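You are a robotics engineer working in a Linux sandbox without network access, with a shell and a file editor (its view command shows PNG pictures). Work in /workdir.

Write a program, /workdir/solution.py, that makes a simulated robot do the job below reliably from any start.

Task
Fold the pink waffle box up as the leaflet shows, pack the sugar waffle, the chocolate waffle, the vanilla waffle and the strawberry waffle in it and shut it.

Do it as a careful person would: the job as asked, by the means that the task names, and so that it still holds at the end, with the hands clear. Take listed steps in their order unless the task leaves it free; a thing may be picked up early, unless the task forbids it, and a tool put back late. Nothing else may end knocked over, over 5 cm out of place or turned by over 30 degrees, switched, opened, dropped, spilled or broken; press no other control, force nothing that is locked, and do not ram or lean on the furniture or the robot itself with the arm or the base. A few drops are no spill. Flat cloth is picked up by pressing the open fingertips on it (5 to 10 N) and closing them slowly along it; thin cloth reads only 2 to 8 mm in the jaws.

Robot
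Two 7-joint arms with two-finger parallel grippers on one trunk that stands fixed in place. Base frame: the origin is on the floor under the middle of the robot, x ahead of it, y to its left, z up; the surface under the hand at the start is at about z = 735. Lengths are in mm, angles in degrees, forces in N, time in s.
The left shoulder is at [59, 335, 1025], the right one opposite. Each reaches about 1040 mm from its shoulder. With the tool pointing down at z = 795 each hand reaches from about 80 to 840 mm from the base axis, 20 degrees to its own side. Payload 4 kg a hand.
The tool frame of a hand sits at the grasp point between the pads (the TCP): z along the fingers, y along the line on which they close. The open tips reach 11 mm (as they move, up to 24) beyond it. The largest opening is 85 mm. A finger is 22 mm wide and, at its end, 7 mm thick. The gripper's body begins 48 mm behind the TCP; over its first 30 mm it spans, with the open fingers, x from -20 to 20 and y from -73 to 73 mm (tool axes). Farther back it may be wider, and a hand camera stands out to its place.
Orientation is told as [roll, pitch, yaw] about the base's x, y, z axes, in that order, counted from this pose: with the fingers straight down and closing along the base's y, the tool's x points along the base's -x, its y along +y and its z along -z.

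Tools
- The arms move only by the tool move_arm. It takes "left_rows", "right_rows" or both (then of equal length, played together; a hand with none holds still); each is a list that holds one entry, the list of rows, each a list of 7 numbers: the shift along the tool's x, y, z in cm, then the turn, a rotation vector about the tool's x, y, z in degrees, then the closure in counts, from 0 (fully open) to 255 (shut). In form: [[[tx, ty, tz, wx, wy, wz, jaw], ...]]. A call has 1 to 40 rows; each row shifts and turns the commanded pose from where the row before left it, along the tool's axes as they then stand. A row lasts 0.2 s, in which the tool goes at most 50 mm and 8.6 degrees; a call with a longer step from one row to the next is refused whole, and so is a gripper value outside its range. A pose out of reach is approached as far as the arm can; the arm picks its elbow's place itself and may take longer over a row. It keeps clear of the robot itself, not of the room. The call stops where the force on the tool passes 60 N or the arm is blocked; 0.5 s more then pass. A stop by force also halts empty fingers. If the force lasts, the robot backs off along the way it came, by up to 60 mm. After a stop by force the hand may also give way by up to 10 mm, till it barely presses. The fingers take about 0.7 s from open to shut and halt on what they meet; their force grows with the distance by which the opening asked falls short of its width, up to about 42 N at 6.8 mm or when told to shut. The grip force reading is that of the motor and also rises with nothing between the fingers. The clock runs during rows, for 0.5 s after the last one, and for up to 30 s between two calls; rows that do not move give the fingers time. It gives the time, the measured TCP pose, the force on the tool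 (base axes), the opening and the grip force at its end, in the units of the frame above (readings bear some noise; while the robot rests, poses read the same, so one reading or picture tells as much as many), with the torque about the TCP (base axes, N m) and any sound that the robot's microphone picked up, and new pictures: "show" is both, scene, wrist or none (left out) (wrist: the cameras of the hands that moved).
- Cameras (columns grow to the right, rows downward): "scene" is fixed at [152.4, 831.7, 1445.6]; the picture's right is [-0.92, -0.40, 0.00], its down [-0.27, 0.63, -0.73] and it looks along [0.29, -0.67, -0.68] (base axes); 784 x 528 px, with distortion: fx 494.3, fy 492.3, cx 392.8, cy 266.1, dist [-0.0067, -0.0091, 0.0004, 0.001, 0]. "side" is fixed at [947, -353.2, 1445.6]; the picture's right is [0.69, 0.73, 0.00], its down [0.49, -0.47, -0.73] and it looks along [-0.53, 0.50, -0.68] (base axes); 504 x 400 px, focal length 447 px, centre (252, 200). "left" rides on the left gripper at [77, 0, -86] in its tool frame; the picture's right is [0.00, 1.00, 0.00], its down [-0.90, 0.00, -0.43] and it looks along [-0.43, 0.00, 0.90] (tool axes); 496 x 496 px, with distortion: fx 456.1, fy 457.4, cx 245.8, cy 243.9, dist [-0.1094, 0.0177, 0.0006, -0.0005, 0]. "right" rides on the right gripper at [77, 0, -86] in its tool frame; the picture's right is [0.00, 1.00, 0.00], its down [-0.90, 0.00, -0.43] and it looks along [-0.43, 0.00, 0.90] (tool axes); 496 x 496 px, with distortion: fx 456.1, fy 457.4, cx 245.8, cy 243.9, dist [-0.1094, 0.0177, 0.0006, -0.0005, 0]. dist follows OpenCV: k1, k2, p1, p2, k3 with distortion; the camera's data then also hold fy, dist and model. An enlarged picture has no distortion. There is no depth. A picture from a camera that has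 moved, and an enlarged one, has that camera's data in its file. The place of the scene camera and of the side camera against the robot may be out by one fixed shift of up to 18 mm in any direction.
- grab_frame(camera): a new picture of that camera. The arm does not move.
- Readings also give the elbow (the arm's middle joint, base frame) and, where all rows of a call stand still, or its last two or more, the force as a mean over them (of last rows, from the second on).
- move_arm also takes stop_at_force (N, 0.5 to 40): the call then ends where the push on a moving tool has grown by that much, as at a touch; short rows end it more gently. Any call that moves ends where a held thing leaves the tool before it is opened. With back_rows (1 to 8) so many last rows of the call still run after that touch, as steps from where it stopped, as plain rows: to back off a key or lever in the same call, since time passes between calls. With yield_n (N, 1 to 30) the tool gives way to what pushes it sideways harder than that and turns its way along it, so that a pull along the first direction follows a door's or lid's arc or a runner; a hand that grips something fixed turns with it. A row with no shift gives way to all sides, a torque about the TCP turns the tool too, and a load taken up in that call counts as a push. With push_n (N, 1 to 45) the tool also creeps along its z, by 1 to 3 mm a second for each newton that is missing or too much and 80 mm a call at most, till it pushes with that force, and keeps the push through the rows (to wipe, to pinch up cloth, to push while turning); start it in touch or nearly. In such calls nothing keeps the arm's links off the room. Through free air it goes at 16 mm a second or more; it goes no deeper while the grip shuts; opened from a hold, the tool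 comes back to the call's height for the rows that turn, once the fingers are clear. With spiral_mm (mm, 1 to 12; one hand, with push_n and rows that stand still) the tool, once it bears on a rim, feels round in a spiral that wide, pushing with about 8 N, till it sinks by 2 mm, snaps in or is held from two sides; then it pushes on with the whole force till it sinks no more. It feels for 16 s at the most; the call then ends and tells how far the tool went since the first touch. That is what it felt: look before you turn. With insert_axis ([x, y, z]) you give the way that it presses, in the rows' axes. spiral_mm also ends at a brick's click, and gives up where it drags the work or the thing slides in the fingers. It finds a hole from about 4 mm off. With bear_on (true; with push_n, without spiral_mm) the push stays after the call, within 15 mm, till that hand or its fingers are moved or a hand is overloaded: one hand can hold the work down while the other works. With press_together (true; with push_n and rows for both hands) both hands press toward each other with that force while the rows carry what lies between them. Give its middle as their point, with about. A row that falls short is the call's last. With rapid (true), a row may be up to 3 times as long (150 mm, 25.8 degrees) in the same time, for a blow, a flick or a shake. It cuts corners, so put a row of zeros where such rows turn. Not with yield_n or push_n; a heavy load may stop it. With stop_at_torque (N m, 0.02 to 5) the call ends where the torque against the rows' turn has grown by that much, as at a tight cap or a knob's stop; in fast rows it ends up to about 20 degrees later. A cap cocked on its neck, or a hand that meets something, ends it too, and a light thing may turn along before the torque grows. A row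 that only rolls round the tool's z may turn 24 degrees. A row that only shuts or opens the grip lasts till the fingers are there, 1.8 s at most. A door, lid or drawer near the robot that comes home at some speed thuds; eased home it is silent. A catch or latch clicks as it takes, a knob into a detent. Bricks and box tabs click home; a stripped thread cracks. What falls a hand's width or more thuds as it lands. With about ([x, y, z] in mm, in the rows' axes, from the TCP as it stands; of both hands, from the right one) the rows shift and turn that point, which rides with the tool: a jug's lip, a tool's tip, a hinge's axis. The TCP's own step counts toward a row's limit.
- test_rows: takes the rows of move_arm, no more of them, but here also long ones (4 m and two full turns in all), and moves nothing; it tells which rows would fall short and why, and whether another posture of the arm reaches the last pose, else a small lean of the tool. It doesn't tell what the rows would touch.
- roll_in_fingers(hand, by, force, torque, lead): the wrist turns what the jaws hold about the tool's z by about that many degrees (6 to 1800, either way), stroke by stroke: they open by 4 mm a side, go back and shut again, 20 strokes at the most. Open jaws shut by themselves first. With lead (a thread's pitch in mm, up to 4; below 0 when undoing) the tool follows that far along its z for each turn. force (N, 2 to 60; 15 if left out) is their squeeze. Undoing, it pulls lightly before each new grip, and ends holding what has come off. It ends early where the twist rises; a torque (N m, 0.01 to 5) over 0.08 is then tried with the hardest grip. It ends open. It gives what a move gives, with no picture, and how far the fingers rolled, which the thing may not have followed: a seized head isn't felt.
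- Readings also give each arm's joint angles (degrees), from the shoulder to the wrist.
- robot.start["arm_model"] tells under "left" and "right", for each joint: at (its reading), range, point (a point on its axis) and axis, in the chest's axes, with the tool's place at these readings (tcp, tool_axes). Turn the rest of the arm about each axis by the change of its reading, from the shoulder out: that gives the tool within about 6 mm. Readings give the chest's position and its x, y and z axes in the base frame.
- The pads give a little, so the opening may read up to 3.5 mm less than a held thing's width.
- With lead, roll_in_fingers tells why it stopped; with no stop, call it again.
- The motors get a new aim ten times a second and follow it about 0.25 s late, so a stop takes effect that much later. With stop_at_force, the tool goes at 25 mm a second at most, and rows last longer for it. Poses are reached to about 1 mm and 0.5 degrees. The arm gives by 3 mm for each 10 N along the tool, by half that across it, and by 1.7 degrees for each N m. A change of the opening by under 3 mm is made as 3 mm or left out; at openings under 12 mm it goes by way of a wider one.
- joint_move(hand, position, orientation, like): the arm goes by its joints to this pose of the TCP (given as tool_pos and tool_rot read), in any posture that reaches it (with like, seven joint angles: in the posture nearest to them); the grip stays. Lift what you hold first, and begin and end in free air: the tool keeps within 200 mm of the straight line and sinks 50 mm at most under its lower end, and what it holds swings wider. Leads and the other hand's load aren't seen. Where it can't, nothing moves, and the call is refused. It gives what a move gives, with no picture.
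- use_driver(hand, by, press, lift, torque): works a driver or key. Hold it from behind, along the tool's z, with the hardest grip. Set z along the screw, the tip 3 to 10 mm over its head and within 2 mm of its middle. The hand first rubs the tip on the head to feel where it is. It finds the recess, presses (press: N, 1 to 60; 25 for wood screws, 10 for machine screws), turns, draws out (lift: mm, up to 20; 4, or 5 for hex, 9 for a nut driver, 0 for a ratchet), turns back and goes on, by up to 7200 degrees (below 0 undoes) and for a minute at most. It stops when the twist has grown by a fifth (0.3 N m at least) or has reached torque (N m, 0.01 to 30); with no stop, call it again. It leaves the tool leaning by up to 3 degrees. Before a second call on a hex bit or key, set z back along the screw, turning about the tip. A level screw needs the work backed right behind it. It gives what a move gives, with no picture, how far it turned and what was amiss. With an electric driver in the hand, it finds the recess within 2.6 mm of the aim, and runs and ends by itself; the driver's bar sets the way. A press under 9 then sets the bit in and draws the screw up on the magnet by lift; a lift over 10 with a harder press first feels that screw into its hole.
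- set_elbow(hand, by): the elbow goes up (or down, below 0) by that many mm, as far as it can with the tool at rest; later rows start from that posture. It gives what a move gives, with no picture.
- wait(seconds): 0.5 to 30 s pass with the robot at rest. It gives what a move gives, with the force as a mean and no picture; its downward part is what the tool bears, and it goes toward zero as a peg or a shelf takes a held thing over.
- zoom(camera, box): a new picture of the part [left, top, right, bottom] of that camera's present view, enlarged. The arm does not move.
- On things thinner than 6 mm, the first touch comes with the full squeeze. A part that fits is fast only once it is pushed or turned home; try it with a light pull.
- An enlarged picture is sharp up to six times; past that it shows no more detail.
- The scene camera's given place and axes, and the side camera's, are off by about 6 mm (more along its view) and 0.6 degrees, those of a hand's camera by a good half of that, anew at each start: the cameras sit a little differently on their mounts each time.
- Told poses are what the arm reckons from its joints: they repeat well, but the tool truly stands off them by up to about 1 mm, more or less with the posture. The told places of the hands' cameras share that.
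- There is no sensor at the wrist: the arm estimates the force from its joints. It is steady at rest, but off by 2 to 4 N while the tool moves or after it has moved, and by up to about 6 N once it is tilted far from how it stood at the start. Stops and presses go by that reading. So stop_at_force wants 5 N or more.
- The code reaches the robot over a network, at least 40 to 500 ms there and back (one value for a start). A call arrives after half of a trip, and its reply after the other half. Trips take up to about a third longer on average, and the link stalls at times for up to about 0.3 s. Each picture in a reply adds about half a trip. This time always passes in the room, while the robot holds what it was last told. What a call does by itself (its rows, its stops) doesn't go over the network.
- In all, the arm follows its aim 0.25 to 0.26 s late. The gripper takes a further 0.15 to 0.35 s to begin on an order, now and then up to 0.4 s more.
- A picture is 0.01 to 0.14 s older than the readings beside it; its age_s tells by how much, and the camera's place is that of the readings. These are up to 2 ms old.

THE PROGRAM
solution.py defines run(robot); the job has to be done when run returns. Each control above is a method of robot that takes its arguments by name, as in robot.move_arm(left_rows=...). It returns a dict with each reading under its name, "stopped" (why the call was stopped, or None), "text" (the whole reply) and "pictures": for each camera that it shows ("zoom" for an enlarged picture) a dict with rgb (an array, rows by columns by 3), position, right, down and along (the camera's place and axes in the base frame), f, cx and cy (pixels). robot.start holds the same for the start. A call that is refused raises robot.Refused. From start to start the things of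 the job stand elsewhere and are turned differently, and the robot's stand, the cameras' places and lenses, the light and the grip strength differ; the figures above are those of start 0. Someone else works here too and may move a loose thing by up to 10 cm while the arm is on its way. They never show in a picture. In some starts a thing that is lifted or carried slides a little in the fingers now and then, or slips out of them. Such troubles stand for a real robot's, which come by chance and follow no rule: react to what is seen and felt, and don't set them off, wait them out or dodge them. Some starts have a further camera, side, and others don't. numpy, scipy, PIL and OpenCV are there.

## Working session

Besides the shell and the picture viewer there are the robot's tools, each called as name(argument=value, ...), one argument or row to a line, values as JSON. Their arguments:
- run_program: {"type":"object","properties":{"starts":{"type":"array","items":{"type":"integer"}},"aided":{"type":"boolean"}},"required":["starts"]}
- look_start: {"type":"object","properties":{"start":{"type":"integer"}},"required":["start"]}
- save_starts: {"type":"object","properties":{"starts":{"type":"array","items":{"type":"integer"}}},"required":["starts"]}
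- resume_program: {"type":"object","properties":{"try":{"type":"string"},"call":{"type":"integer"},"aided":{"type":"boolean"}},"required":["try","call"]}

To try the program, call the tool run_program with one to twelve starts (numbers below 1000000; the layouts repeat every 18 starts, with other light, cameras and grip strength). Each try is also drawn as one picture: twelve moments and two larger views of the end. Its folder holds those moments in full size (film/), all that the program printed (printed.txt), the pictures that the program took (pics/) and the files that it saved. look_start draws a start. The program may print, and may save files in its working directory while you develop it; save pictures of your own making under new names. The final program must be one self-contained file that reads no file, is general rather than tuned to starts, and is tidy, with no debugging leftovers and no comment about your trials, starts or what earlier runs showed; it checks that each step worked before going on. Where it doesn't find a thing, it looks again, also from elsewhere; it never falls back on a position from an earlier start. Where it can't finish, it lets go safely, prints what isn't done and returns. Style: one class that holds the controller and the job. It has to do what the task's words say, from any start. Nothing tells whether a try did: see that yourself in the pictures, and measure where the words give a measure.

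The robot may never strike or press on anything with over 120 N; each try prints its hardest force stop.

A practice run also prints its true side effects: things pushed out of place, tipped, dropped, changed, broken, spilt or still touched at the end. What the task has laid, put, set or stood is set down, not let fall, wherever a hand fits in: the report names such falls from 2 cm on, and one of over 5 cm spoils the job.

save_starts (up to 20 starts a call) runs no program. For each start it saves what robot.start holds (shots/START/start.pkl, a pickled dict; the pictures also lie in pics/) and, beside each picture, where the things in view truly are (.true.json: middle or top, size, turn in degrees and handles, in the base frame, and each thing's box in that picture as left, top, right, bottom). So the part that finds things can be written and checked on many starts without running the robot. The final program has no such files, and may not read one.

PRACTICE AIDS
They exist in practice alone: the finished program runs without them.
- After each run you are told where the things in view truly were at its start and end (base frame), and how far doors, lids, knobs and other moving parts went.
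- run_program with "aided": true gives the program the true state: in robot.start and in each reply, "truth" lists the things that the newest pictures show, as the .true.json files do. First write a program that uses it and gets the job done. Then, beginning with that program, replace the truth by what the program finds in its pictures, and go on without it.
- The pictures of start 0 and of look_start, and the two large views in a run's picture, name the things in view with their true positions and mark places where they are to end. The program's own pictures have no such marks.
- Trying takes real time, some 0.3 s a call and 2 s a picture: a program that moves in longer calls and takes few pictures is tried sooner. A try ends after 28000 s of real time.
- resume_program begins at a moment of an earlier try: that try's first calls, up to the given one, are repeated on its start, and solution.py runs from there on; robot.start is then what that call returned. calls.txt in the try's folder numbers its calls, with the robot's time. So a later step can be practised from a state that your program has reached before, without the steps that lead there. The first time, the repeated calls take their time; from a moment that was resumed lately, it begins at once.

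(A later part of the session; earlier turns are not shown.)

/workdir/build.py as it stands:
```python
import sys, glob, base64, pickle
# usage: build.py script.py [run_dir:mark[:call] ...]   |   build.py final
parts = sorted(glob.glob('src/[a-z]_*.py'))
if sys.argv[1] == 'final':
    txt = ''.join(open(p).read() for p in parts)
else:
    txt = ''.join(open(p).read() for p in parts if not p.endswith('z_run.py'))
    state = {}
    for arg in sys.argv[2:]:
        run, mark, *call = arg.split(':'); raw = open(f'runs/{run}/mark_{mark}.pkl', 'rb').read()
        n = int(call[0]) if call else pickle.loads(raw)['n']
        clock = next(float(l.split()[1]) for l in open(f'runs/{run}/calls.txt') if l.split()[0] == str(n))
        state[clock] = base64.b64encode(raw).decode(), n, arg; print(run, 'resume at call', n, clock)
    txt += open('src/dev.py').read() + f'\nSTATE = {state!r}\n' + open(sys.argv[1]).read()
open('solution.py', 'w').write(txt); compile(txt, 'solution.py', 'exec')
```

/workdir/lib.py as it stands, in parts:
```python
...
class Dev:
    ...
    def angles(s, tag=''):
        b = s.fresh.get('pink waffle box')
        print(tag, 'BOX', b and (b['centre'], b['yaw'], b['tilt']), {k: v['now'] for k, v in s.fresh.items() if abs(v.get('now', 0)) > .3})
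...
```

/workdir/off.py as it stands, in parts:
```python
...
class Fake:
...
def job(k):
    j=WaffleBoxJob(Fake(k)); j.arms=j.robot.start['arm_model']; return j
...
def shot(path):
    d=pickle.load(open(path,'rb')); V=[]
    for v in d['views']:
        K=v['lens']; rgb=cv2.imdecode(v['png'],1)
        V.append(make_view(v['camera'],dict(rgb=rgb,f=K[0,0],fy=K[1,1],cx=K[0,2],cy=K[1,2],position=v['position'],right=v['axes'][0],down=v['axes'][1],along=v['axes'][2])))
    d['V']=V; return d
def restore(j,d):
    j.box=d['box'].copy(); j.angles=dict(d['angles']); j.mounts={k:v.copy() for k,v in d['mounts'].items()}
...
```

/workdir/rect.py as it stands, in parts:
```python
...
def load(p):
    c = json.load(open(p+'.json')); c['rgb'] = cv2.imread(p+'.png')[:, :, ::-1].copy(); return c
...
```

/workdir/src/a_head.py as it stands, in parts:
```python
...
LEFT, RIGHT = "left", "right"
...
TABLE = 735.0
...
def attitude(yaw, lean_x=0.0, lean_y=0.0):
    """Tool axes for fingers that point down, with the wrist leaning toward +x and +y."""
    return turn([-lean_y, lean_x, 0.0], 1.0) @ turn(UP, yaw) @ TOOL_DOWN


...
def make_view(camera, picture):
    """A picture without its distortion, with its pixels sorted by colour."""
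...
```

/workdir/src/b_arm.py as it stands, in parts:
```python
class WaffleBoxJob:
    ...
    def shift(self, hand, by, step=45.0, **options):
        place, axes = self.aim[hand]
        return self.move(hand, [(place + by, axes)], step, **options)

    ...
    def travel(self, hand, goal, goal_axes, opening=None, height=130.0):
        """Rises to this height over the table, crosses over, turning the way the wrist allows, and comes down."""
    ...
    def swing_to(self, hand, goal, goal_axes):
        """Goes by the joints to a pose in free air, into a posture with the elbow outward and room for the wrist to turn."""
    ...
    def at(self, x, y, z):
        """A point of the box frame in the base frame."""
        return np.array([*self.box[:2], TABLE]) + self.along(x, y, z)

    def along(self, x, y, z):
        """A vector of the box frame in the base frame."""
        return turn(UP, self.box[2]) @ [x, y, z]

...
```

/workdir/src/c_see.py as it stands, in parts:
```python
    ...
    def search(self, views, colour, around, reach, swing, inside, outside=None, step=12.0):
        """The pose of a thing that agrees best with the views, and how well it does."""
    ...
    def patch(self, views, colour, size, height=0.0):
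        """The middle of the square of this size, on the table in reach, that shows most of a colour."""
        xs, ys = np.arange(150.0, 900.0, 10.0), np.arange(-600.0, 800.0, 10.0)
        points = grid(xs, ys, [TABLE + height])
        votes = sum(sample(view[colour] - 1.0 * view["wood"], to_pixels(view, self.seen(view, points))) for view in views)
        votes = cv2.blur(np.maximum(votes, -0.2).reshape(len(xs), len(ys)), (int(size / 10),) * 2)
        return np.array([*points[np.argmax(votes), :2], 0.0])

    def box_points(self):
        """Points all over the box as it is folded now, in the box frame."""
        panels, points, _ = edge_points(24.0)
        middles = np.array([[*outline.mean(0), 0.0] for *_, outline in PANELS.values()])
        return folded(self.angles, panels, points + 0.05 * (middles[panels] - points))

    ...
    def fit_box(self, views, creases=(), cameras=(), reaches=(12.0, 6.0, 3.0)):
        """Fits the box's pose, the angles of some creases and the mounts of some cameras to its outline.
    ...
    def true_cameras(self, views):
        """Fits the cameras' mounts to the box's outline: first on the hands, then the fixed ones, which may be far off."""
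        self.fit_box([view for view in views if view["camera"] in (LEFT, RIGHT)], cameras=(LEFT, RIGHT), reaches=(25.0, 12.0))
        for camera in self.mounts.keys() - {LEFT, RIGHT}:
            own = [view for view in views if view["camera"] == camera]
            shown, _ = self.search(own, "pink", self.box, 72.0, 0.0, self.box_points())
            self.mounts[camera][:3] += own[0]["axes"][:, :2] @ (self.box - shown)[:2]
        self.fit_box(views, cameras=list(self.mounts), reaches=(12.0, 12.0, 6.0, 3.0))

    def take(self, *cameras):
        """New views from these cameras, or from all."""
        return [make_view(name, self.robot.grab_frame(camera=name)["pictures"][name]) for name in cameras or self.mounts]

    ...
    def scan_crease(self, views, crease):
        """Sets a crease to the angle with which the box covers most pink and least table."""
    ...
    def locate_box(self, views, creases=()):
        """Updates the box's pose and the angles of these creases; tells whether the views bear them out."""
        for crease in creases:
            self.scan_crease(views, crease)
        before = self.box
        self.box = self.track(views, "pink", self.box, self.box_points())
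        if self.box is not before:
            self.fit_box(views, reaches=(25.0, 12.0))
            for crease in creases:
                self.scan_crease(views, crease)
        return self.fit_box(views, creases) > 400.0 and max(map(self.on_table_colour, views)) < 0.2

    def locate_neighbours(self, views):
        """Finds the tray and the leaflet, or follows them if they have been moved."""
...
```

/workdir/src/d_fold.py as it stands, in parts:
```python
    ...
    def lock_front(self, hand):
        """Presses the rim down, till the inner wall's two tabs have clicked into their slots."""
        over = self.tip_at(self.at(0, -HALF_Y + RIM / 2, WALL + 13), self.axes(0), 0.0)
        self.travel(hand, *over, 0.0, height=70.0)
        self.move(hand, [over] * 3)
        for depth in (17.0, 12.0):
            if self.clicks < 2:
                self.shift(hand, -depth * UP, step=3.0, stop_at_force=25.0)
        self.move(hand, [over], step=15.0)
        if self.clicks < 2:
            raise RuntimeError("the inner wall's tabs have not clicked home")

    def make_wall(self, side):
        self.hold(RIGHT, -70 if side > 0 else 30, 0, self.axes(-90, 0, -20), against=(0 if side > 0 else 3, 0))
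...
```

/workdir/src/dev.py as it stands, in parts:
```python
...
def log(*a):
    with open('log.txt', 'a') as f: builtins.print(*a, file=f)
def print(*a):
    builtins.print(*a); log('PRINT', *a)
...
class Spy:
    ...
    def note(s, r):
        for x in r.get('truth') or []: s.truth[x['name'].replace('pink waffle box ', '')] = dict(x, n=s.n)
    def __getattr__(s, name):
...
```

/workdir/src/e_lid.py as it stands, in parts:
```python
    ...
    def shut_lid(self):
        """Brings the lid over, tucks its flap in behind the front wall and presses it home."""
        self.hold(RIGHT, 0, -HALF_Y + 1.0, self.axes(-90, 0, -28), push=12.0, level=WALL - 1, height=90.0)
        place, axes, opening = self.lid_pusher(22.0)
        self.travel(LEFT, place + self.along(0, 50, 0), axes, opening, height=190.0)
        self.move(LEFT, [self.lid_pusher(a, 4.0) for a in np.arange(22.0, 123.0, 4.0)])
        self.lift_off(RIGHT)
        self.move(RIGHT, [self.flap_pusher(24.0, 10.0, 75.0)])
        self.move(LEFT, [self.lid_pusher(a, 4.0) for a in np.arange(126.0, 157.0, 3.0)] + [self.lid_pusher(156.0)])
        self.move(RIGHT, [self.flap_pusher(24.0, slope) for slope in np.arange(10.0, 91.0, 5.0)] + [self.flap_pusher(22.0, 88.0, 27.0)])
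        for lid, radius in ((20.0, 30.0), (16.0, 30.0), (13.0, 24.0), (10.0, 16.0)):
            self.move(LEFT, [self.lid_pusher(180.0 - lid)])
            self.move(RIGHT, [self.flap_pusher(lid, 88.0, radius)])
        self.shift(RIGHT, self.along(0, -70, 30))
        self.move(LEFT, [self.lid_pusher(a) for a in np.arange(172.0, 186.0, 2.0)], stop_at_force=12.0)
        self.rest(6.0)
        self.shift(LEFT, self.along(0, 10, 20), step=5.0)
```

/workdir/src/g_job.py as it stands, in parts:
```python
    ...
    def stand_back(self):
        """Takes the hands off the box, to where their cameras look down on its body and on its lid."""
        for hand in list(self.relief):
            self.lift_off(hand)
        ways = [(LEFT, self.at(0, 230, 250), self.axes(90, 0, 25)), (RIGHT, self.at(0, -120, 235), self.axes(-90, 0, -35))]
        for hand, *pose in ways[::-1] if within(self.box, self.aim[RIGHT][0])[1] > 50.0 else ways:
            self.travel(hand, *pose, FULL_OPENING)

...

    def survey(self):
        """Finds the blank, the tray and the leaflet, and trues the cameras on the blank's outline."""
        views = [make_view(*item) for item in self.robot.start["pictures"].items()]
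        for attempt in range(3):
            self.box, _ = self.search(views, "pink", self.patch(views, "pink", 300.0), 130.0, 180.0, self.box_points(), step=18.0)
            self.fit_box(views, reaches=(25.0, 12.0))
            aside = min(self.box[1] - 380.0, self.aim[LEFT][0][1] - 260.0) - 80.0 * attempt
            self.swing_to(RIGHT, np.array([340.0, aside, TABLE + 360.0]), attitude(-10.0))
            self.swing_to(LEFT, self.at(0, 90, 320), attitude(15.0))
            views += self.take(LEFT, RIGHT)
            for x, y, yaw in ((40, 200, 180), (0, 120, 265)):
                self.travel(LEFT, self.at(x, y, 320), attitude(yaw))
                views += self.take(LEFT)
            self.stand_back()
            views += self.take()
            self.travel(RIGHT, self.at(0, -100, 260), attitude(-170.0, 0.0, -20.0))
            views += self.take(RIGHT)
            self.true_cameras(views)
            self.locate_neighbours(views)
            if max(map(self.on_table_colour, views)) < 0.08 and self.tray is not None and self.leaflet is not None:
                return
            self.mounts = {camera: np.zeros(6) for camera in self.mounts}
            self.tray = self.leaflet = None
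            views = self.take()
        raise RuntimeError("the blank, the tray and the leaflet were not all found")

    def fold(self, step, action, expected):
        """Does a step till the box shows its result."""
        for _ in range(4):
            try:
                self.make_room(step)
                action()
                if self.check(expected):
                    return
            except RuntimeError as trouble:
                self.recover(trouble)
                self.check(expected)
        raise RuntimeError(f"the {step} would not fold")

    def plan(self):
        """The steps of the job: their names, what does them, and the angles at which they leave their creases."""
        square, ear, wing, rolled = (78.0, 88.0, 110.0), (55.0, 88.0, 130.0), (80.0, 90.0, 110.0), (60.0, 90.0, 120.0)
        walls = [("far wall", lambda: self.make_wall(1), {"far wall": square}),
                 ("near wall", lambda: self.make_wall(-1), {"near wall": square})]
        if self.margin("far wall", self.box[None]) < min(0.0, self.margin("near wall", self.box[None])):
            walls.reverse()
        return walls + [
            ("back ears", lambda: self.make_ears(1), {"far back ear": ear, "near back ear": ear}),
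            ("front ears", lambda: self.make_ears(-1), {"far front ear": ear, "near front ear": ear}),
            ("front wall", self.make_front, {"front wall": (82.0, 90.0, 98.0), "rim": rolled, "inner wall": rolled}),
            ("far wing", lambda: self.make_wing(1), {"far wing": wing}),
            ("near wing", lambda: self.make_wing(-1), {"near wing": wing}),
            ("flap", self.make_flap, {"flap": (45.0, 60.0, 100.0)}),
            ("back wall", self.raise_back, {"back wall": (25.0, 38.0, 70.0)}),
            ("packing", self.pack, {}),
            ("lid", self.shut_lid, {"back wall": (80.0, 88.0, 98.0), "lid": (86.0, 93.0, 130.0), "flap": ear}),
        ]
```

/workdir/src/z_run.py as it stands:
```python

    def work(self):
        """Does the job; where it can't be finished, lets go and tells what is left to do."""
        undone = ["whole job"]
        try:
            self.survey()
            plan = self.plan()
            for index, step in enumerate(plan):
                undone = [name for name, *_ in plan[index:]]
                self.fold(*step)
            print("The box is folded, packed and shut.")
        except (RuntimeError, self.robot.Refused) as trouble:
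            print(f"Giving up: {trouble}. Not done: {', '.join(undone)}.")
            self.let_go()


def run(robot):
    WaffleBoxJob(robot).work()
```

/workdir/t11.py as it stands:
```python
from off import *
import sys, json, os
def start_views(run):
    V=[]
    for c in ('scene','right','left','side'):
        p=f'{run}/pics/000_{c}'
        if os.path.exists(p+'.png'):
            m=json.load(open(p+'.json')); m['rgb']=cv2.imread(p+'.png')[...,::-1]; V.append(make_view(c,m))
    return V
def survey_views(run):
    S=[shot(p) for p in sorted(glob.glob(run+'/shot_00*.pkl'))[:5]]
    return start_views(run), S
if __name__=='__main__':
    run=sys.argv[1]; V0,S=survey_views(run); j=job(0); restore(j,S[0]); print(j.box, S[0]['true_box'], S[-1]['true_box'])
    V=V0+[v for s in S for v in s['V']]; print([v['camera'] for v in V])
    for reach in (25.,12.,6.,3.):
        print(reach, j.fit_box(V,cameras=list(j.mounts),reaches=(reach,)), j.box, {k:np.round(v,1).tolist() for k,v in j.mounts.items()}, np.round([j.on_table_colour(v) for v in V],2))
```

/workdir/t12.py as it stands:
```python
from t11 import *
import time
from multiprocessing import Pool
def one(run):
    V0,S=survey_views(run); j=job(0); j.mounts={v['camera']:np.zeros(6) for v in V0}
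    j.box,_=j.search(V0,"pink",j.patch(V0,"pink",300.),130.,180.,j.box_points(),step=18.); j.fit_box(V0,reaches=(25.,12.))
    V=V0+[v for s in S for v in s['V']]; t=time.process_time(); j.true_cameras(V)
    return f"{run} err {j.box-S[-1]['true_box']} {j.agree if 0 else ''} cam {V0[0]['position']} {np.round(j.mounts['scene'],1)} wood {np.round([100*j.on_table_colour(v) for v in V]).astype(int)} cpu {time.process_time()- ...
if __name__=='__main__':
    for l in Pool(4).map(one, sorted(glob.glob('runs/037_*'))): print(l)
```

View /tmp/a.png

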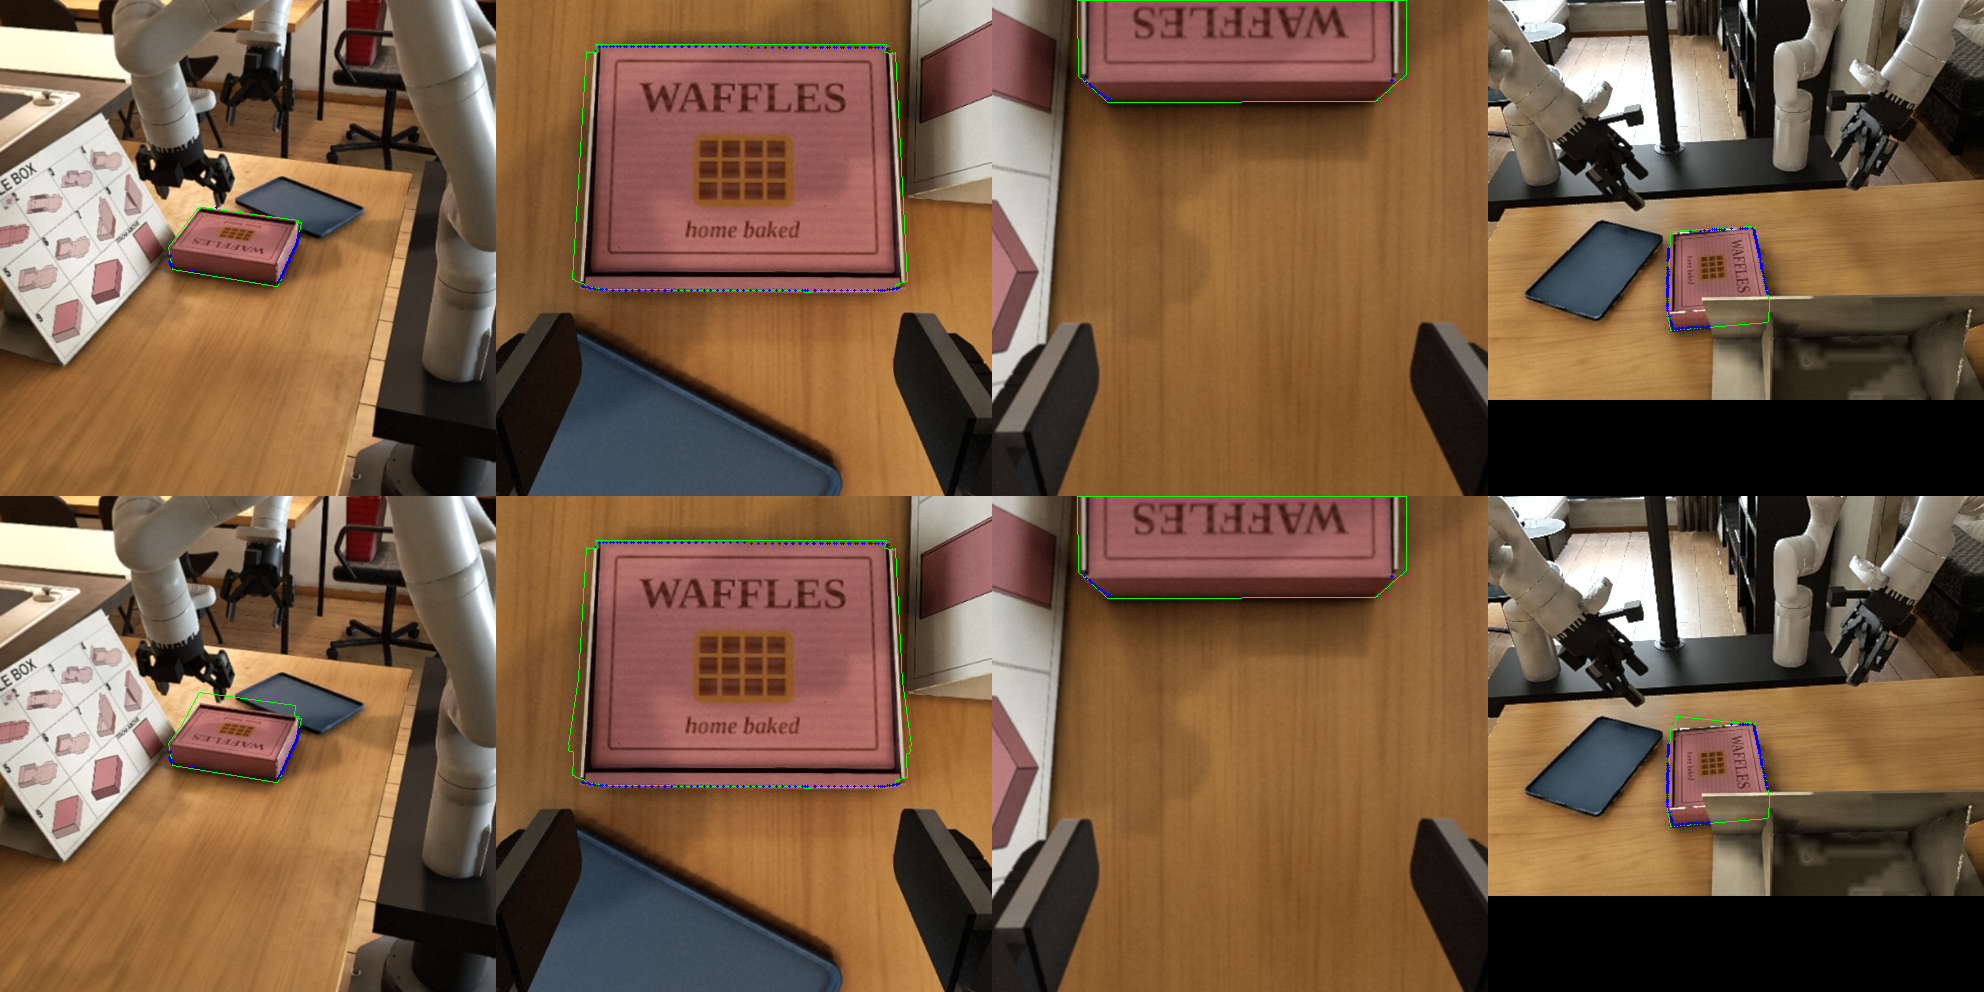

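```bash
cd /workdir; cat > t16.py <<'E'
from off import *
import re
from multiprocessing import Pool
def one(a):
    run,n=a; d=shot(f'{run}/shot_{n:04d}.pkl'); j=job(0); restore(j,d); out=[]
    for fix in (0,1):
        restore(j,d)
        if fix: j.angles.update({'far wall':89.5,'near wall':89.5,'front wall':89.5,'rim':84.,'inner wall':95.,'far wing':90.,'near wing':90.,'far front ear':89.,'near front ear':89.,'far back ear':88.,'near back ear':88.})
        j.scan_crease(d['V'],'lid'); s=j.angles['lid']
        j.locate_box(d['V'],['back wall','lid']); out.append(f"scan {s:.0f} bwa {j.angles['back wall']:.0f} lid {j.angles['lid']:.0f} err {j.box-d['true_box']}")
    return run[5:]+f' {n} '+' | '.join(out)
if __name__=='__main__':
    A=[]
    for run in sorted(glob.glob('runs/037_*')+glob.glob('runs/044_*')):
        A+=[(run,int(m)) for m in re.findall(r'^== #(\d+) lid .*bwa',open(run+'/log.txt').read(),re.M) if run!='runs/037_start115']
    for l in Pool(4).map(one,A): print(l)
E
python3 t16.py
```

```text
037_start108 559 scan 80 bwa 83 lid 86 err [-0.5 -5.3  0.1] | scan 93 bwa 84 lid 94 err [ 0.2 -5.1  0.1]
037_start108 637 scan 80 bwa 83 lid 87 err [-0.3 -5.3  0.1] | scan 80 bwa 83 lid 87 err [-0.1 -5.2  0. ]
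037_start108 644 scan 93 bwa 95 lid 83 err [-0.7 -4.3  0.9] | scan 93 bwa 94 lid 83 err [ 0.4 -4.1  0.3]
037_start108 657 scan 88 bwa 96 lid 82 err [-0.1 -4.9  0.3] | scan 88 bwa 96 lid 82 err [ 0.4 -4.5  0.3]
037_start108 715 scan 80 bwa 83 lid 87 err [-0.5 -5.5  0. ] | scan 80 bwa 83 lid 87 err [-0.3 -5.5  0. ]
037_start108 793 scan 80 bwa 83 lid 87 err [-0.3 -5.3  0.1] | scan 80 bwa 83 lid 87 err [ 0.  -5.2 -0.1]
037_start111 573 scan 88 bwa 87 lid 90 err [-0.5 -1.5 -0.2] | scan 88 bwa 88 lid 89 err [-0.2 -1.2 -0.4]
037_start116 525 scan 93 bwa 89 lid 90 err [2.  1.4 0.1] | scan 93 bwa 90 lid 87 err [1.6 1.5 0.1]
037_start119 474 scan 93 bwa 89 lid 91 err [2.  1.1 0.2] | scan 93 bwa 89 lid 88 err [1.6 1.  0.3]
037_start120 468 scan 88 bwa 89 lid 88 err [ 0.6  0.5 -0.1] | scan 93 bwa 90 lid 88 err [ 0.6  0.7 -0.2]
037_start123 462 scan 88 bwa 89 lid 89 err [-1.5 -1.  -0. ] | scan 88 bwa 89 lid 89 err [-0.9 -0.8 -0. ]
037_start124 542 scan 88 bwa 87 lid 90 err [-0.8 -0.4 -0. ] | scan 88 bwa 87 lid 89 err [-0.2 -0.9 -0.1]
044_start108 1205 scan 88 bwa 87 lid 90 err [-0.5 -2.9  0.2] | scan 93 bwa 87 lid 91 err [ 0.3 -2.8  0.1]
044_start109 462 scan 93 bwa 90 lid 91 err [-0.6  0.5 -0.1] | scan 93 bwa 90 lid 91 err [-0.1  0.5 -0.1]
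044_start110 437 scan 93 bwa 89 lid 91 err [-0.4 -0.6  0.1] | scan 93 bwa 89 lid 91 err [-0.  -0.6  0. ]
044_start112 440 scan 93 bwa 89 lid 91 err [1.2 0.4 0.1] | scan 93 bwa 90 lid 91 err [0.6 0.5 0. ]
044_start113 435 scan 93 bwa 89 lid 91 err [ 1.8  0.8 -0.1] | scan 93 bwa 90 lid 91 err [ 0.2  1.1 -0. ]
044_start114 433 scan 88 bwa 89 lid 88 err [ 0.5  0.1 -0.1] | scan 88 bwa 90 lid 88 err [ 0.1  0.3 -0.1]
044_start115 430 scan 93 bwa 89 lid 88 err [-3.4  1.   0. ] | scan 93 bwa 89 lid 88 err [-0.7  1.   0. ]
044_start117 479 scan 88 bwa 89 lid 91 err [-2.2  0.5  0. ] | scan 88 bwa 89 lid 90 err [-2.2  0.6 -0. ]
044_start117 515 scan 88 bwa 90 lid 90 err [-2.1  0.4  0.1] | scan 88 bwa 90 lid 89 err [-2.2  0.5  0. ]
044_start117 551 scan 88 bwa 90 lid 89 err [-2.3  0.6  0. ] | scan 88 bwa 90 lid 89 err [-2.3  0.5 -0. ]
044_start118 449 scan 93 bwa 89 lid 91 err [-1.3  0.3  0.1] | scan 93 bwa 89 lid 87 err [-0.4  0.6  0.1]
044_start122 450 scan 93 bwa 90 lid 91 err [-0.6  0.9 -0.1] | scan 93 bwa 90 lid 89 err [ 0.   1.  -0.1]
```

```bash
cd /workdir; python3 - <<'E'
p='src/g_job.py'; s=open(p).read()
old=s[s.index("    def survey(self):"):s.index("    def fold(self, step")]
new='''    def look_round(self, aside):
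        """Views of the blank from all sides, and of the tray and the leaflet beside it."""
        y = min(self.box[1] - 380.0, self.aim[LEFT][0][1] - 260.0) - aside
        self.swing_to(RIGHT, np.array([340.0, y, TABLE + 360.0]), attitude(-10.0))
        self.swing_to(LEFT, self.at(0, 90, 320), attitude(15.0))
        views = self.take(LEFT, RIGHT)
        for x, y, yaw in ((40, 200, 180), (0, 120, 265)):
            self.travel(LEFT, self.at(x, y, 320), attitude(yaw))
            views += self.take(LEFT)
        self.stand_back()
        views += self.take()
        self.travel(RIGHT, self.at(0, -100, 260), attitude(-170.0, 0.0, -20.0))
        return views + self.take(RIGHT)

    def survey(self):
        """Finds the blank, with its lid toward the left, the tray and the leaflet, and trues the cameras on the blank."""
        views = [make_view(*item) for item in self.robot.start["pictures"].items()]
        for aside in (0.0, 80.0, 160.0):
            self.box, _ = self.search(views, "pink", self.patch(views, "pink", 300.0), 170.0, 72.0, self.box_points(), step=18.0)
            self.fit_box(views, reaches=(25.0, 12.0))
            try:
                views += self.look_round(aside)
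                self.true_cameras(views)
                self.locate_neighbours(views)
                if max(map(self.on_table_colour, views)) < 0.06 and self.tray is not None and self.leaflet is not None:
                    return
            except RuntimeError as trouble:
                print(f"Looking again: {trouble}.")
            self.mounts = {camera: np.zeros(6) for camera in self.mounts}
            self.tray = self.leaflet = None
            views = self.take()
        raise RuntimeError("the blank, the tray and the leaflet were not all found")

'''
s=s.replace(old,new)
s=s.replace('''{"back wall": (80.0, 88.0, 98.0), "lid": (86.0, 93.0, 130.0), "flap": ear}''','''{"back wall": (84.0, 88.0, 98.0), "lid": (84.0, 93.0, 130.0)}''')
open(p,'w').write(s)
p='src/d_fold.py'; s=open(p).read()
s=s.replace('''            raise RuntimeError("the inner wall's tabs have not clicked home")
''','''            raise RuntimeError("the inner wall's tabs have not clicked home")
        self.angles.update(dict.fromkeys(("far wall", "near wall", "far front ear", "near front ear"), 89.5))
''')
s=s.replace('"""Presses the rim down, till the inner wall\'s two tabs have clicked into their slots."""','"""Presses the rim down, till the inner wall\'s two tabs have clicked into their slots; that squares the sides."""')
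open(p,'w').write(s)
p='src/e_lid.py'; s=open(p).read()
s=s.replace('''        self.shift(RIGHT, self.along(0, -70, 30))
''','''        self.angles["flap"] = 85.0
        self.shift(RIGHT, self.along(0, -70, 30))
''')
open(p,'w').write(s)
p='src/c_see.py'; s=open(p).read()
s=s.replace("max(map(self.on_table_colour, views)) < 0.2","max(map(self.on_table_colour, views)) < 0.3")
open(p,'w').write(s)
E
for r in runs/0[34]*; do [ -f $r/pics/000_scene.png ] && [ ! -f $r/pics/000_side.png ] && echo noside $r; done; for k in $(seq 0 17); do ls shots/$k/pics | grep -c side.png; done | tr '\n' ' '
cat > t17.py <<'E'
from t11 import *
from multiprocessing import Pool
def one(a):
    run,k=a
    if run: V0=start_views(run)
    else: V0=[make_view(*it) for it in Fake(k).start['pictures'].items()]
    T=[t for f in glob.glob(f'shots/{k%18}/pics/*.true.json') for t in (lambda x: x if isinstance(x,list) else x.get('things',[]))(json.load(open(f))) if t['name']=='pink waffle box'][0]
    out=[]
    for V in (V0,[v for v in V0 if v['camera']!='side']):
        j=job(0); j.box,_=j.search(V,"pink",j.patch(V,"pink",300.),170.,72.,j.box_points(),step=18.); j.fit_box(V,reaches=(25.,12.))
        out.append(np.round(j.box-[*T['centre'][:2],T['yaw']]).astype(int))
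    return f'{k} {out[0]} {out[1]}'
if __name__=='__main__':
    A=[(None,k) for k in range(18)]+[(r,k) for k,r in {int(r.split('start')[1]):r for r in sorted(glob.glob('runs/037_*')+glob.glob('runs/044_*'))}.items()]
    print('; '.join(Pool(4).map(one,A)))
E
time python3 t17.py
```

```text
1 1 1 1 1 1 1 1 1 1 1 1 1 1 1 1 1 1 0 [-4  3  0] [13 -6  0]; 1 [ 5  5 -1] [11 13 -1]; 2 [ 13 -22   0] [ 11 -19   0]; 3 [8 0 0] [ 2 -3 -1]; 4 [ 6 -4  0] [ 6 -6  0]; 5 [-1  5 -1] [-9  9  0]; 6 [-2 -7  0] [ 6 15  0]; 7 [0 1 0] [-4  1  0]; 8 [3 0 0] [2 2 0]; 9 [-3  2  0] [-4  2  0]; 10 [14  2  0] [12  5  0]; 11 [-4 -4  2] [-10  -7   0]; 12 [-1  1  0] [-1  0  0]; 13 [ 0 -1  1] [ 1 13 -1]; 14 [-5  1  0] [-12   6   1]; 15 [ 7 -6 -1] [ 5 -2 -1]; 16 [ 8  3 -2] [ 8  2 -2]; 17 [ 3 15  1] [-11  18   0]; 108 [ 8 -4  0] [11 -7  0]; 109 [5 1 0] [ 3  1 -1]; 110 [-4 -8  1] [-3 -8  1]; 111 [-1 -5  0] [-2 -5  1]; 112 [ 8 -6  0] [18 23 -1]; 113 [  0 -28   0] [  0 -29   0]; 115 [2 4 0] [  7 -30  -1]; 116 [ 7 10 -1] [ 7 13 -1]; 119 [-27  10   1] [-28  12   1]; 120 [2 2 0] [2 4 0]; 123 [ 0 -4  0] [ 1 -5  0]; 124 [-1 -2  0] [-2 -2  0]; 114 [ 3 -2  0] [ 2 -7  0]; 117 [ 2 -2 -1] [  3 -12  -1]; 118 [ 4  0 -1] [  6 -11   0]; 121 [ 5 -4  1] [5 2 0]; 122 [1 0 0] [3 2 0]; 125 [-1 -1  0] [-2  0  0]
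real	0m25.505s
user	0m46.969s
sys	0m2.957s
```

```bash
cd /workdir; python3 - <<'E'
p='src/c_see.py'; s=open(p).read()
s=s.replace('''        self.fit_box([view for view in views if view["camera"] in (LEFT, RIGHT)], cameras=(LEFT, RIGHT), reaches=(25.0, 12.0))
''','''        near = [view for view in views if view["camera"] in (LEFT, RIGHT)]
        self.box, _ = self.search(near, "pink", self.box, 60.0, 8.0, self.box_points())
        self.fit_box(near, cameras=(LEFT, RIGHT), reaches=(25.0, 12.0))
''')
open(p,'w').write(s)
E
python3 t12.py | cut -c1-150; ls *.png notes* 2>/dev/null | head -30; ls runs/00[1-4]*/pics | grep -i zoom | head
```

```text
runs/037_start108 err [ 0.2 -1.2 -0.1]  cam [  35.5  790.3 1421.5] [ 6.5 11.3  3.7  0.  -0.1  0. ] wood [0 0 1 0 1 0 0 0 0 1 0 0 1] cpu 3.5
runs/037_start109 err [-0.2 -0.8 -0.4]  cam [ 135.9  749.2 1438.4] [ 9.1  6.7 -0.5  0.3 -0.2  0.2] wood [0 0 1 0 1 0 0 1 0 0 1 0 1] cpu 3.8
runs/037_start110 err [ 1.2 -1.2  0.1]  cam [ 273.7  954.5 1373.5] [-10.7  12.   14.7  -0.1  -0.2  -0.3] wood [0 0 0 0 0 0 0 0 0 1 0 0 0] cpu 3.6
runs/037_start111 err [ 0.2 -0.6 -0.1]  cam [  51.8  974.7 1403.2] [-6.7  6.4 19.2 -0.1 -0.5 -0.3] wood [0 0 1 0 1 0 0 1 0 0 1 0 1] cpu 3.6
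runs/037_start112 err [ 0.5 -0.5  0. ]  cam [ 120.3 -678.8 1371.3] [ 2.3 11.5 -7.3 -0.3 -0.4 -1.1] wood [0 0 1 0 0 0 0 0 0 0 1 0 1] cpu 3.5
runs/037_start113 err [-0.1  0.2 -0.4]  cam [ 566.9  917.3 1359.1] [ 0.  20.5  3.5 -0.5  0.3 -0.5] wood [0 0 0 0 0 0 0 0 0 0 0 0 0] cpu 3.7
runs/037_start115 err [-0.3 -0.1  0. ]  cam [-552.3 1192.4 1774.1] [ 0.3 15.3 12.  -0.8  0.6 -0.2] wood [0 0 0 0 0 0 0 0 0 0 0 0 0] cpu 3.6
runs/037_start116 err [ 0.9  0.5 -0.2]  cam [ -17.1 -252.7 1565.9] [ 1.2  9.6  4.9 -0.1  0.1 -0.3] wood [0 0 1 0 1 0 0 0 0 0 0 0 1] cpu 3.4
runs/037_start119 err [-0.6 -0.3 -0. ]  cam [1266.5 -385.9 1671.9] [ 5.9 14.4 -0.2 -0.2 -0.2  0.6] wood [0 0 1 0 1 0 0 0 0 1 0 0 0] cpu 3.5
runs/037_start120 err [ 0.7 -1.1 -0.1]  cam [ -20.1 -402.1 1484.1] [ 0.4  5.9 17.7  0.1  0.2  0.2] wood [0 0 0 0 0 0 0 0 0 0 0 0 1] cpu 3.4
runs/037_start123 err [ 0.1 -0.6  0. ]  cam [ 181.7  732.8 1351.4] [-3.7  4.6  9.  -0.2  0.1  0.2] wood [0 0 0 0 0 0 0 0 0 2 0 0 0] cpu 3.4
runs/037_start124 err [ 0.5  0.7 -0.1]  cam [ 222.2 -552.8 1515.5] [ 4.3  8.2  3.   0.6 -0.1  0.3] wood [0 0 0 0 0 0 0 0 0 0 0 0 1] cpu 3.2
001_zoom.png
002_zoom.png
003_zoom.png
```

```bash
cd /workdir; ls runs/00[1-4]*/pics/*zoom*; python3 - <<'E'
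import cv2,glob,numpy as np
fs=sorted(glob.glob('/workdir/runs/00[1-4]*/pics/*zoom*.png')); ims=[cv2.imread(f) for f in fs]; print([i.shape for i in ims])
h=700; cv2.imwrite('/tmp/a.png',np.hstack([cv2.resize(i,(int(i.shape[1]*h/i.shape[0]),h)) for i in ims[:3]]))
E
```

```text
runs/002_start8/pics/001_zoom.png
runs/002_start8/pics/002_zoom.png
runs/002_start8/pics/003_zoom.png
[(527, 784, 3), (527, 784, 3), (527, 784, 3)]
```

View /tmp/a.png

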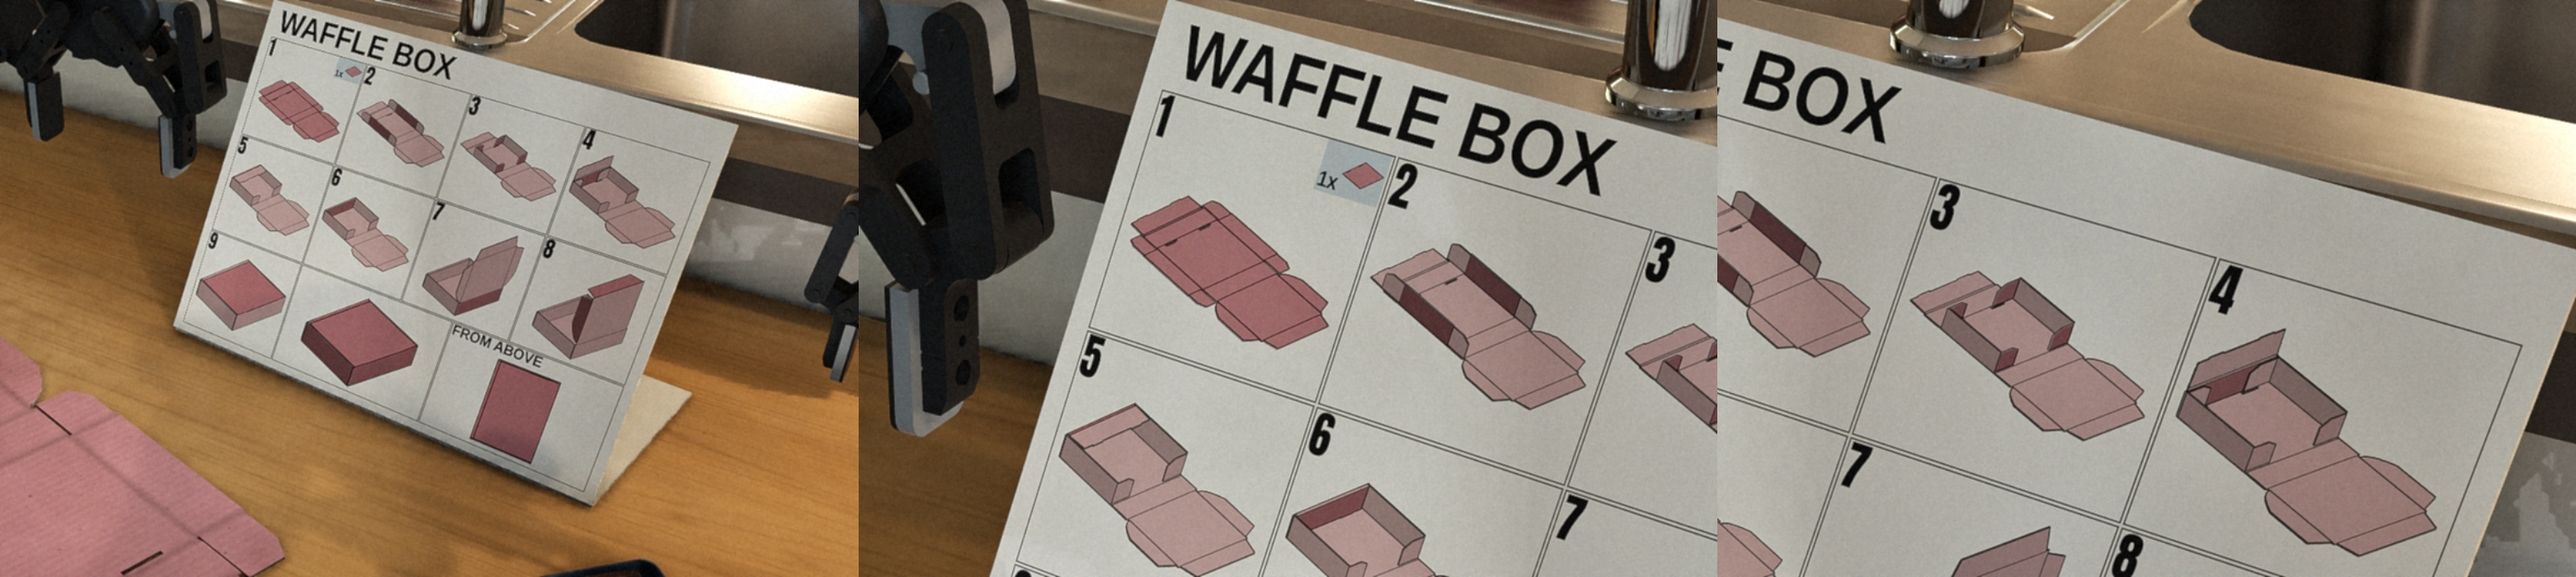

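```bash
cd /workdir; python3 build.py final; python3 -m pyflakes solution.py 2>/dev/null; for c in $(grep -oE "\b[A-Z][A-Z_]{2,}\b" solution.py | sort | uniq -c | awk '$1<2{print $2}'); do echo unused $c; done; wc -l solution.py; cp -r src src_baseline; cp solution.py solution_baseline.py
```

```text
unused INTER_LINEAR
1188 solution.py
```

run_program(
  starts=[1008,1009,1010,1011,1012,1013,1014,1015,1016,1017,1021,1025],
  aided=false,
)

```text
start 1008: the program ran to its end; ended at 676 s after 429 calls; force stops 0; side effects: none; picture: runs/045_start1008/film.png
truly, at the start (base frame, mm): pink waffle box middle [414.0, 246.0, 736.0], turned -14.0 degrees; sugar waffle middle [491.0, -230.0, 749.0], turned -38.0 degrees; pink waffle box inside top [414.0, 248.0, 737.0], turned -14.0 degrees; chocolate waffle middle [540.0, -171.0, 749.0], turned -43.0 degrees; vanilla waffle middle [404.0, -157.0, 749.0], turned -41.0 degrees; strawberry waffle middle [452.0, -98.0, 749.0], turned -37.0 degrees; waffle tray middle [472.0, -164.0, 741.0], turned -130.0 degrees; pink waffle box right side middle [541.0, 214.0, 736.0], turned to 0.0 degrees (shut 90.0, open 0.0); pink waffle box right front ear middle [513.0, 106.0, 736.0], turned to -0.0 degrees (shut 90.0, open 0.0); pink waffle box right back ear middle [567.0, 320.0, 736.0], turned to 0.0 degrees (shut 90.0, open 0.0); pink waffle box front wall middle [387.0, 139.0, 736.0], turned to -0.0 degrees (shut 90.0, open 0.0); pink waffle box wall top middle [380.0, 113.0, 736.0], turned to -0.0 degrees (shut 90.0, open 0.0); pink waffle box back wall middle [441.0, 353.0, 736.0], turned to -0.0 degrees (shut 90.0, open 0.0); pink waffle box inner wall middle [374.0, 87.0, 736.0], turned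 to -0.0 degrees (shut 90.0, open 0.0); waffle box leaflet middle [789.0, 128.0, 868.0], turned -86.0 degrees; pink waffle box left side middle [287.0, 278.0, 736.0], turned to 0.0 degrees (shut 90.0, open 0.0)
truly, at the end (base frame, mm): pink waffle box inside top [491.0, 102.0, 737.0], turned 0.0 degrees; pink waffle box wall top middle [491.0, 18.0, 785.0], turned to 84.1 degrees (shut 90.0, open 0.0); pink waffle box front wall middle [491.0, 15.0, 761.0], turned to 89.4 degrees (shut 90.0, open 0.0); pink waffle box inner wall middle [491.0, 21.0, 762.0], turned to 95.0 degrees (shut 90.0, open 0.0); pink waffle box lid flap middle [491.0, 25.0, 758.0], turned to 85.1 degrees (shut 90.0, open 0.0); pink waffle box lid middle [491.0, 107.0, 782.0], turned to 94.6 degrees (shut 90.0, open 0.0); pink waffle box left lid wing middle [389.0, 104.0, 762.0], turned to 90.0 degrees (shut 90.0, open 0.0); pink waffle box right lid wing middle [593.0, 105.0, 762.0], turned to 89.0 degrees (shut 90.0, open 0.0); pink waffle box left side middle [384.0, 101.0, 761.0], turned to 89.6 degrees (shut 90.0, open 0.0); pink waffle box right side middle [597.0, 101.0, 761.0], turned to 89.6 degrees (shut 90.0, open 0.0); pink waffle box back wall middle [491.0, 188.0, 761.0], turned to 87.6 degrees (shut 90.0, open 0.0); waffle tray middle [472.0, -164.0, 741.0], turned -130.0 degrees; pink waffle box left back ear middle [411.0, 184.0, 761.0], turned to 89.6 degrees (shut 90.0, open 0.0); waffle box leaflet middle [789.0, 128.0, 868.0], turned -86.0 degrees
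truly, parts that move: pink waffle box right side turns from 90 (shut) to 0 (open) degrees: 0 at the start, 0 to 140 on the way, 89.6 at the end; pink waffle box right front ear turns from 90 (shut) to 0 (open) degrees: -0 at the start, -8.7 to 146.1 on the way, 89.6 at the end; pink waffle box right back ear turns from 90 (shut) to 0 (open) degrees: 0 at the start, -8.7 to 147.7 on the way, 89.4 at the end; pink waffle box front wall turns from 90 (shut) to 0 (open) degrees: -0 at the start, -0 to 90.5 on the way, 89.4 at the end; pink waffle box wall top turns from 90 (shut) to 0 (open) degrees: -0 at the start, -0 to 99.7 on the way, 84.1 at the end; pink waffle box back wall turns from 90 (shut) to 0 (open) degrees: -0 at the start, -0.1 to 90.5 on the way, 87.6 at the end; pink waffle box inner wall turns from 90 (shut) to 0 (open) degrees: -0 at the start, -0 to 108.2 on the way, 95 at the end; pink waffle box left side turns from 90 (shut) to 0 (open) degrees: 0 at the start, 0 to 139.8 on the way, 89.6 at the end
The box is folded, packed and shut.

start 1009: the program ran to its end; ended at 732 s after 430 calls; force stops 0; side effects: none; picture: runs/045_start1009/film.png
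truly, at the start (base frame, mm): pink waffle box middle [380.0, 149.0, 736.0], turned -6.0 degrees; sugar waffle middle [392.0, -152.0, 749.0], turned 135.0 degrees; pink waffle box inside top [380.0, 150.0, 737.0], turned -6.0 degrees; chocolate waffle middle [336.0, -204.0, 749.0], turned 130.0 degrees; vanilla waffle middle [470.0, -235.0, 749.0], turned 132.0 degrees; strawberry waffle middle [415.0, -287.0, 749.0], turned 136.0 degrees; pink waffle box front wall middle [368.0, 39.0, 736.0], turned to -0.0 degrees (shut 90.0, open 0.0); pink waffle box wall top middle [366.0, 13.0, 736.0], turned to -0.0 degrees (shut 90.0, open 0.0); pink waffle box inner wall middle [363.0, -14.0, 736.0], turned to -0.0 degrees (shut 90.0, open 0.0); waffle tray middle [403.0, -219.0, 741.0], turned 43.0 degrees; pink waffle box right front ear middle [498.0, 24.0, 736.0], turned to -0.0 degrees (shut 90.0, open 0.0); pink waffle box left front ear middle [239.0, 51.0, 736.0], turned to -0.0 degrees (shut 90.0, open 0.0); pink waffle box right side middle [510.0, 136.0, 736.0], turned to 0.0 degrees (shut 90.0, open 0.0); pink waffle box left side middle [250.0, 162.0, 736.0], turned to 0.0 degrees (shut 90.0, open 0.0); pink waffle box back wall middle [391.0, 258.0, 736.0], turned to -0.0 degrees (shut 90.0, open 0.0); pink waffle box right back ear middle [521.0, 244.0, 736.0], turned to 0.0 degrees (shut 90.0, open 0.0)
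truly, at the end (base frame, mm): pink waffle box middle [488.0, 53.0, 736.0], turned 0.0 degrees; pink waffle box inside top [488.0, 54.0, 737.0], turned 0.0 degrees; pink waffle box wall top middle [488.0, -31.0, 785.0], turned to 83.3 degrees (shut 90.0, open 0.0); pink waffle box front wall middle [488.0, -33.0, 761.0], turned to 89.4 degrees (shut 90.0, open 0.0); pink waffle box inner wall middle [488.0, -27.0, 762.0], turned to 95.8 degrees (shut 90.0, open 0.0); pink waffle box lid flap middle [488.0, -23.0, 758.0], turned to 85.1 degrees (shut 90.0, open 0.0); pink waffle box lid middle [488.0, 59.0, 782.0], turned to 94.7 degrees (shut 90.0, open 0.0); pink waffle box left lid wing middle [386.0, 57.0, 762.0], turned to 89.9 degrees (shut 90.0, open 0.0); pink waffle box right lid wing middle [590.0, 56.0, 762.0], turned to 90.1 degrees (shut 90.0, open 0.0); pink waffle box left side middle [382.0, 53.0, 761.0], turned to 89.6 degrees (shut 90.0, open 0.0); pink waffle box right side middle [595.0, 52.0, 761.0], turned to 89.7 degrees (shut 90.0, open 0.0); pink waffle box back wall middle [489.0, 139.0, 761.0], turned to 87.6 degrees (shut 90.0, open 0.0); waffle tray middle [403.0, -219.0, 741.0], turned 43.0 degrees; waffle box leaflet middle [738.0, 118.0, 868.0], turned -92.0 degrees
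truly, parts that move: pink waffle box front wall turns from 90 (shut) to 0 (open) degrees: -0 at the start, -0 to 90.6 on the way, 89.4 at the end; pink waffle box wall top turns from 90 (shut) to 0 (open) degrees: -0 at the start, -0 to 99.7 on the way, 83.3 at the end; pink waffle box inner wall turns from 90 (shut) to 0 (open) degrees: -0 at the start, -0 to 108.7 on the way, 95.8 at the end; pink waffle box right front ear turns from 90 (shut) to 0 (open) degrees: -0 at the start, -8 to 146.5 on the way, 89.6 at the end; pink waffle box left front ear turns from 90 (shut) to 0 (open) degrees: -0 at the start, -9.1 to 147.3 on the way, 89.6 at the end; pink waffle box right side turns from 90 (shut) to 0 (open) degrees: 0 at the start, 0 to 139.7 on the way, 89.7 at the end; pink waffle box left side turns from 90 (shut) to 0 (open) degrees: 0 at the start, 0 to 140.2 on the way, 89.6 at the end; pink waffle box back wall turns from 90 (shut) to 0 (open) degrees: -0 at the start, -0.1 to 90.5 on the way, 87.6 at the end
The box is folded, packed and shut.

start 1010: the program ran to its end; ended at 783 s after 428 calls; force stops 0; side effects: none; picture: runs/045_start1010/film.png
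truly, at the start (base frame, mm): pink waffle box middle [400.0, 254.0, 736.0], turned 9.0 degrees; sugar waffle middle [446.0, -116.0, 749.0], turned 158.0 degrees; pink waffle box inside top [400.0, 255.0, 737.0], turned 9.0 degrees; chocolate waffle middle [415.0, -185.0, 749.0], turned 153.0 degrees; vanilla waffle middle [551.0, -163.0, 749.0], turned 155.0 degrees; strawberry waffle middle [520.0, -232.0, 749.0], turned 159.0 degrees; pink waffle box right side middle [529.0, 274.0, 736.0], turned to 0.0 degrees (shut 90.0, open 0.0); pink waffle box right front ear middle [547.0, 164.0, 736.0], turned to -0.0 degrees (shut 90.0, open 0.0); pink waffle box front wall middle [418.0, 145.0, 736.0], turned to -0.0 degrees (shut 90.0, open 0.0); pink waffle box wall top middle [422.0, 118.0, 736.0], turned to -0.0 degrees (shut 90.0, open 0.0); pink waffle box right back ear middle [511.0, 382.0, 736.0], turned to 0.0 degrees (shut 90.0, open 0.0); pink waffle box inner wall middle [426.0, 92.0, 736.0], turned to -0.0 degrees (shut 90.0, open 0.0); pink waffle box back wall middle [383.0, 362.0, 736.0], turned to -0.0 degrees (shut 90.0, open 0.0); pink waffle box left side middle [271.0, 233.0, 736.0], turned to 0.0 degrees (shut 90.0, open 0.0); waffle box leaflet middle [783.0, 182.0, 868.0], turned -90.0 degrees; pink waffle box left front ear middle [289.0, 122.0, 736.0], turned to -0.0 degrees (shut 90.0, open 0.0)
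truly, at the end (base frame, mm): pink waffle box inside top [488.0, 78.0, 737.0], turned 0.0 degrees; pink waffle box wall top middle [489.0, -7.0, 785.0], turned to 82.9 degrees (shut 90.0, open 0.0); pink waffle box front wall middle [489.0, -10.0, 761.0], turned to 89.5 degrees (shut 90.0, open 0.0); pink waffle box inner wall middle [489.0, -4.0, 762.0], turned to 96.1 degrees (shut 90.0, open 0.0); pink waffle box lid flap middle [489.0, 1.0, 758.0], turned to 85.1 degrees (shut 90.0, open 0.0); pink waffle box lid middle [488.0, 83.0, 782.0], turned to 94.7 degrees (shut 90.0, open 0.0); pink waffle box right lid wing middle [591.0, 80.0, 762.0], turned to 89.2 degrees (shut 90.0, open 0.0); pink waffle box left lid wing middle [386.0, 79.0, 762.0], turned to 90.7 degrees (shut 90.0, open 0.0); pink waffle box right side middle [595.0, 77.0, 761.0], turned to 89.6 degrees (shut 90.0, open 0.0); pink waffle box left side middle [382.0, 76.0, 761.0], turned to 89.5 degrees (shut 90.0, open 0.0); pink waffle box back wall middle [488.0, 163.0, 761.0], turned to 87.6 degrees (shut 90.0, open 0.0); waffle tray middle [483.0, -174.0, 741.0], turned 66.0 degrees; pink waffle box left back ear middle [408.0, 159.0, 761.0], turned to 89.6 degrees (shut 90.0, open 0.0); waffle box leaflet middle [783.0, 182.0, 868.0], turned -90.0 degrees
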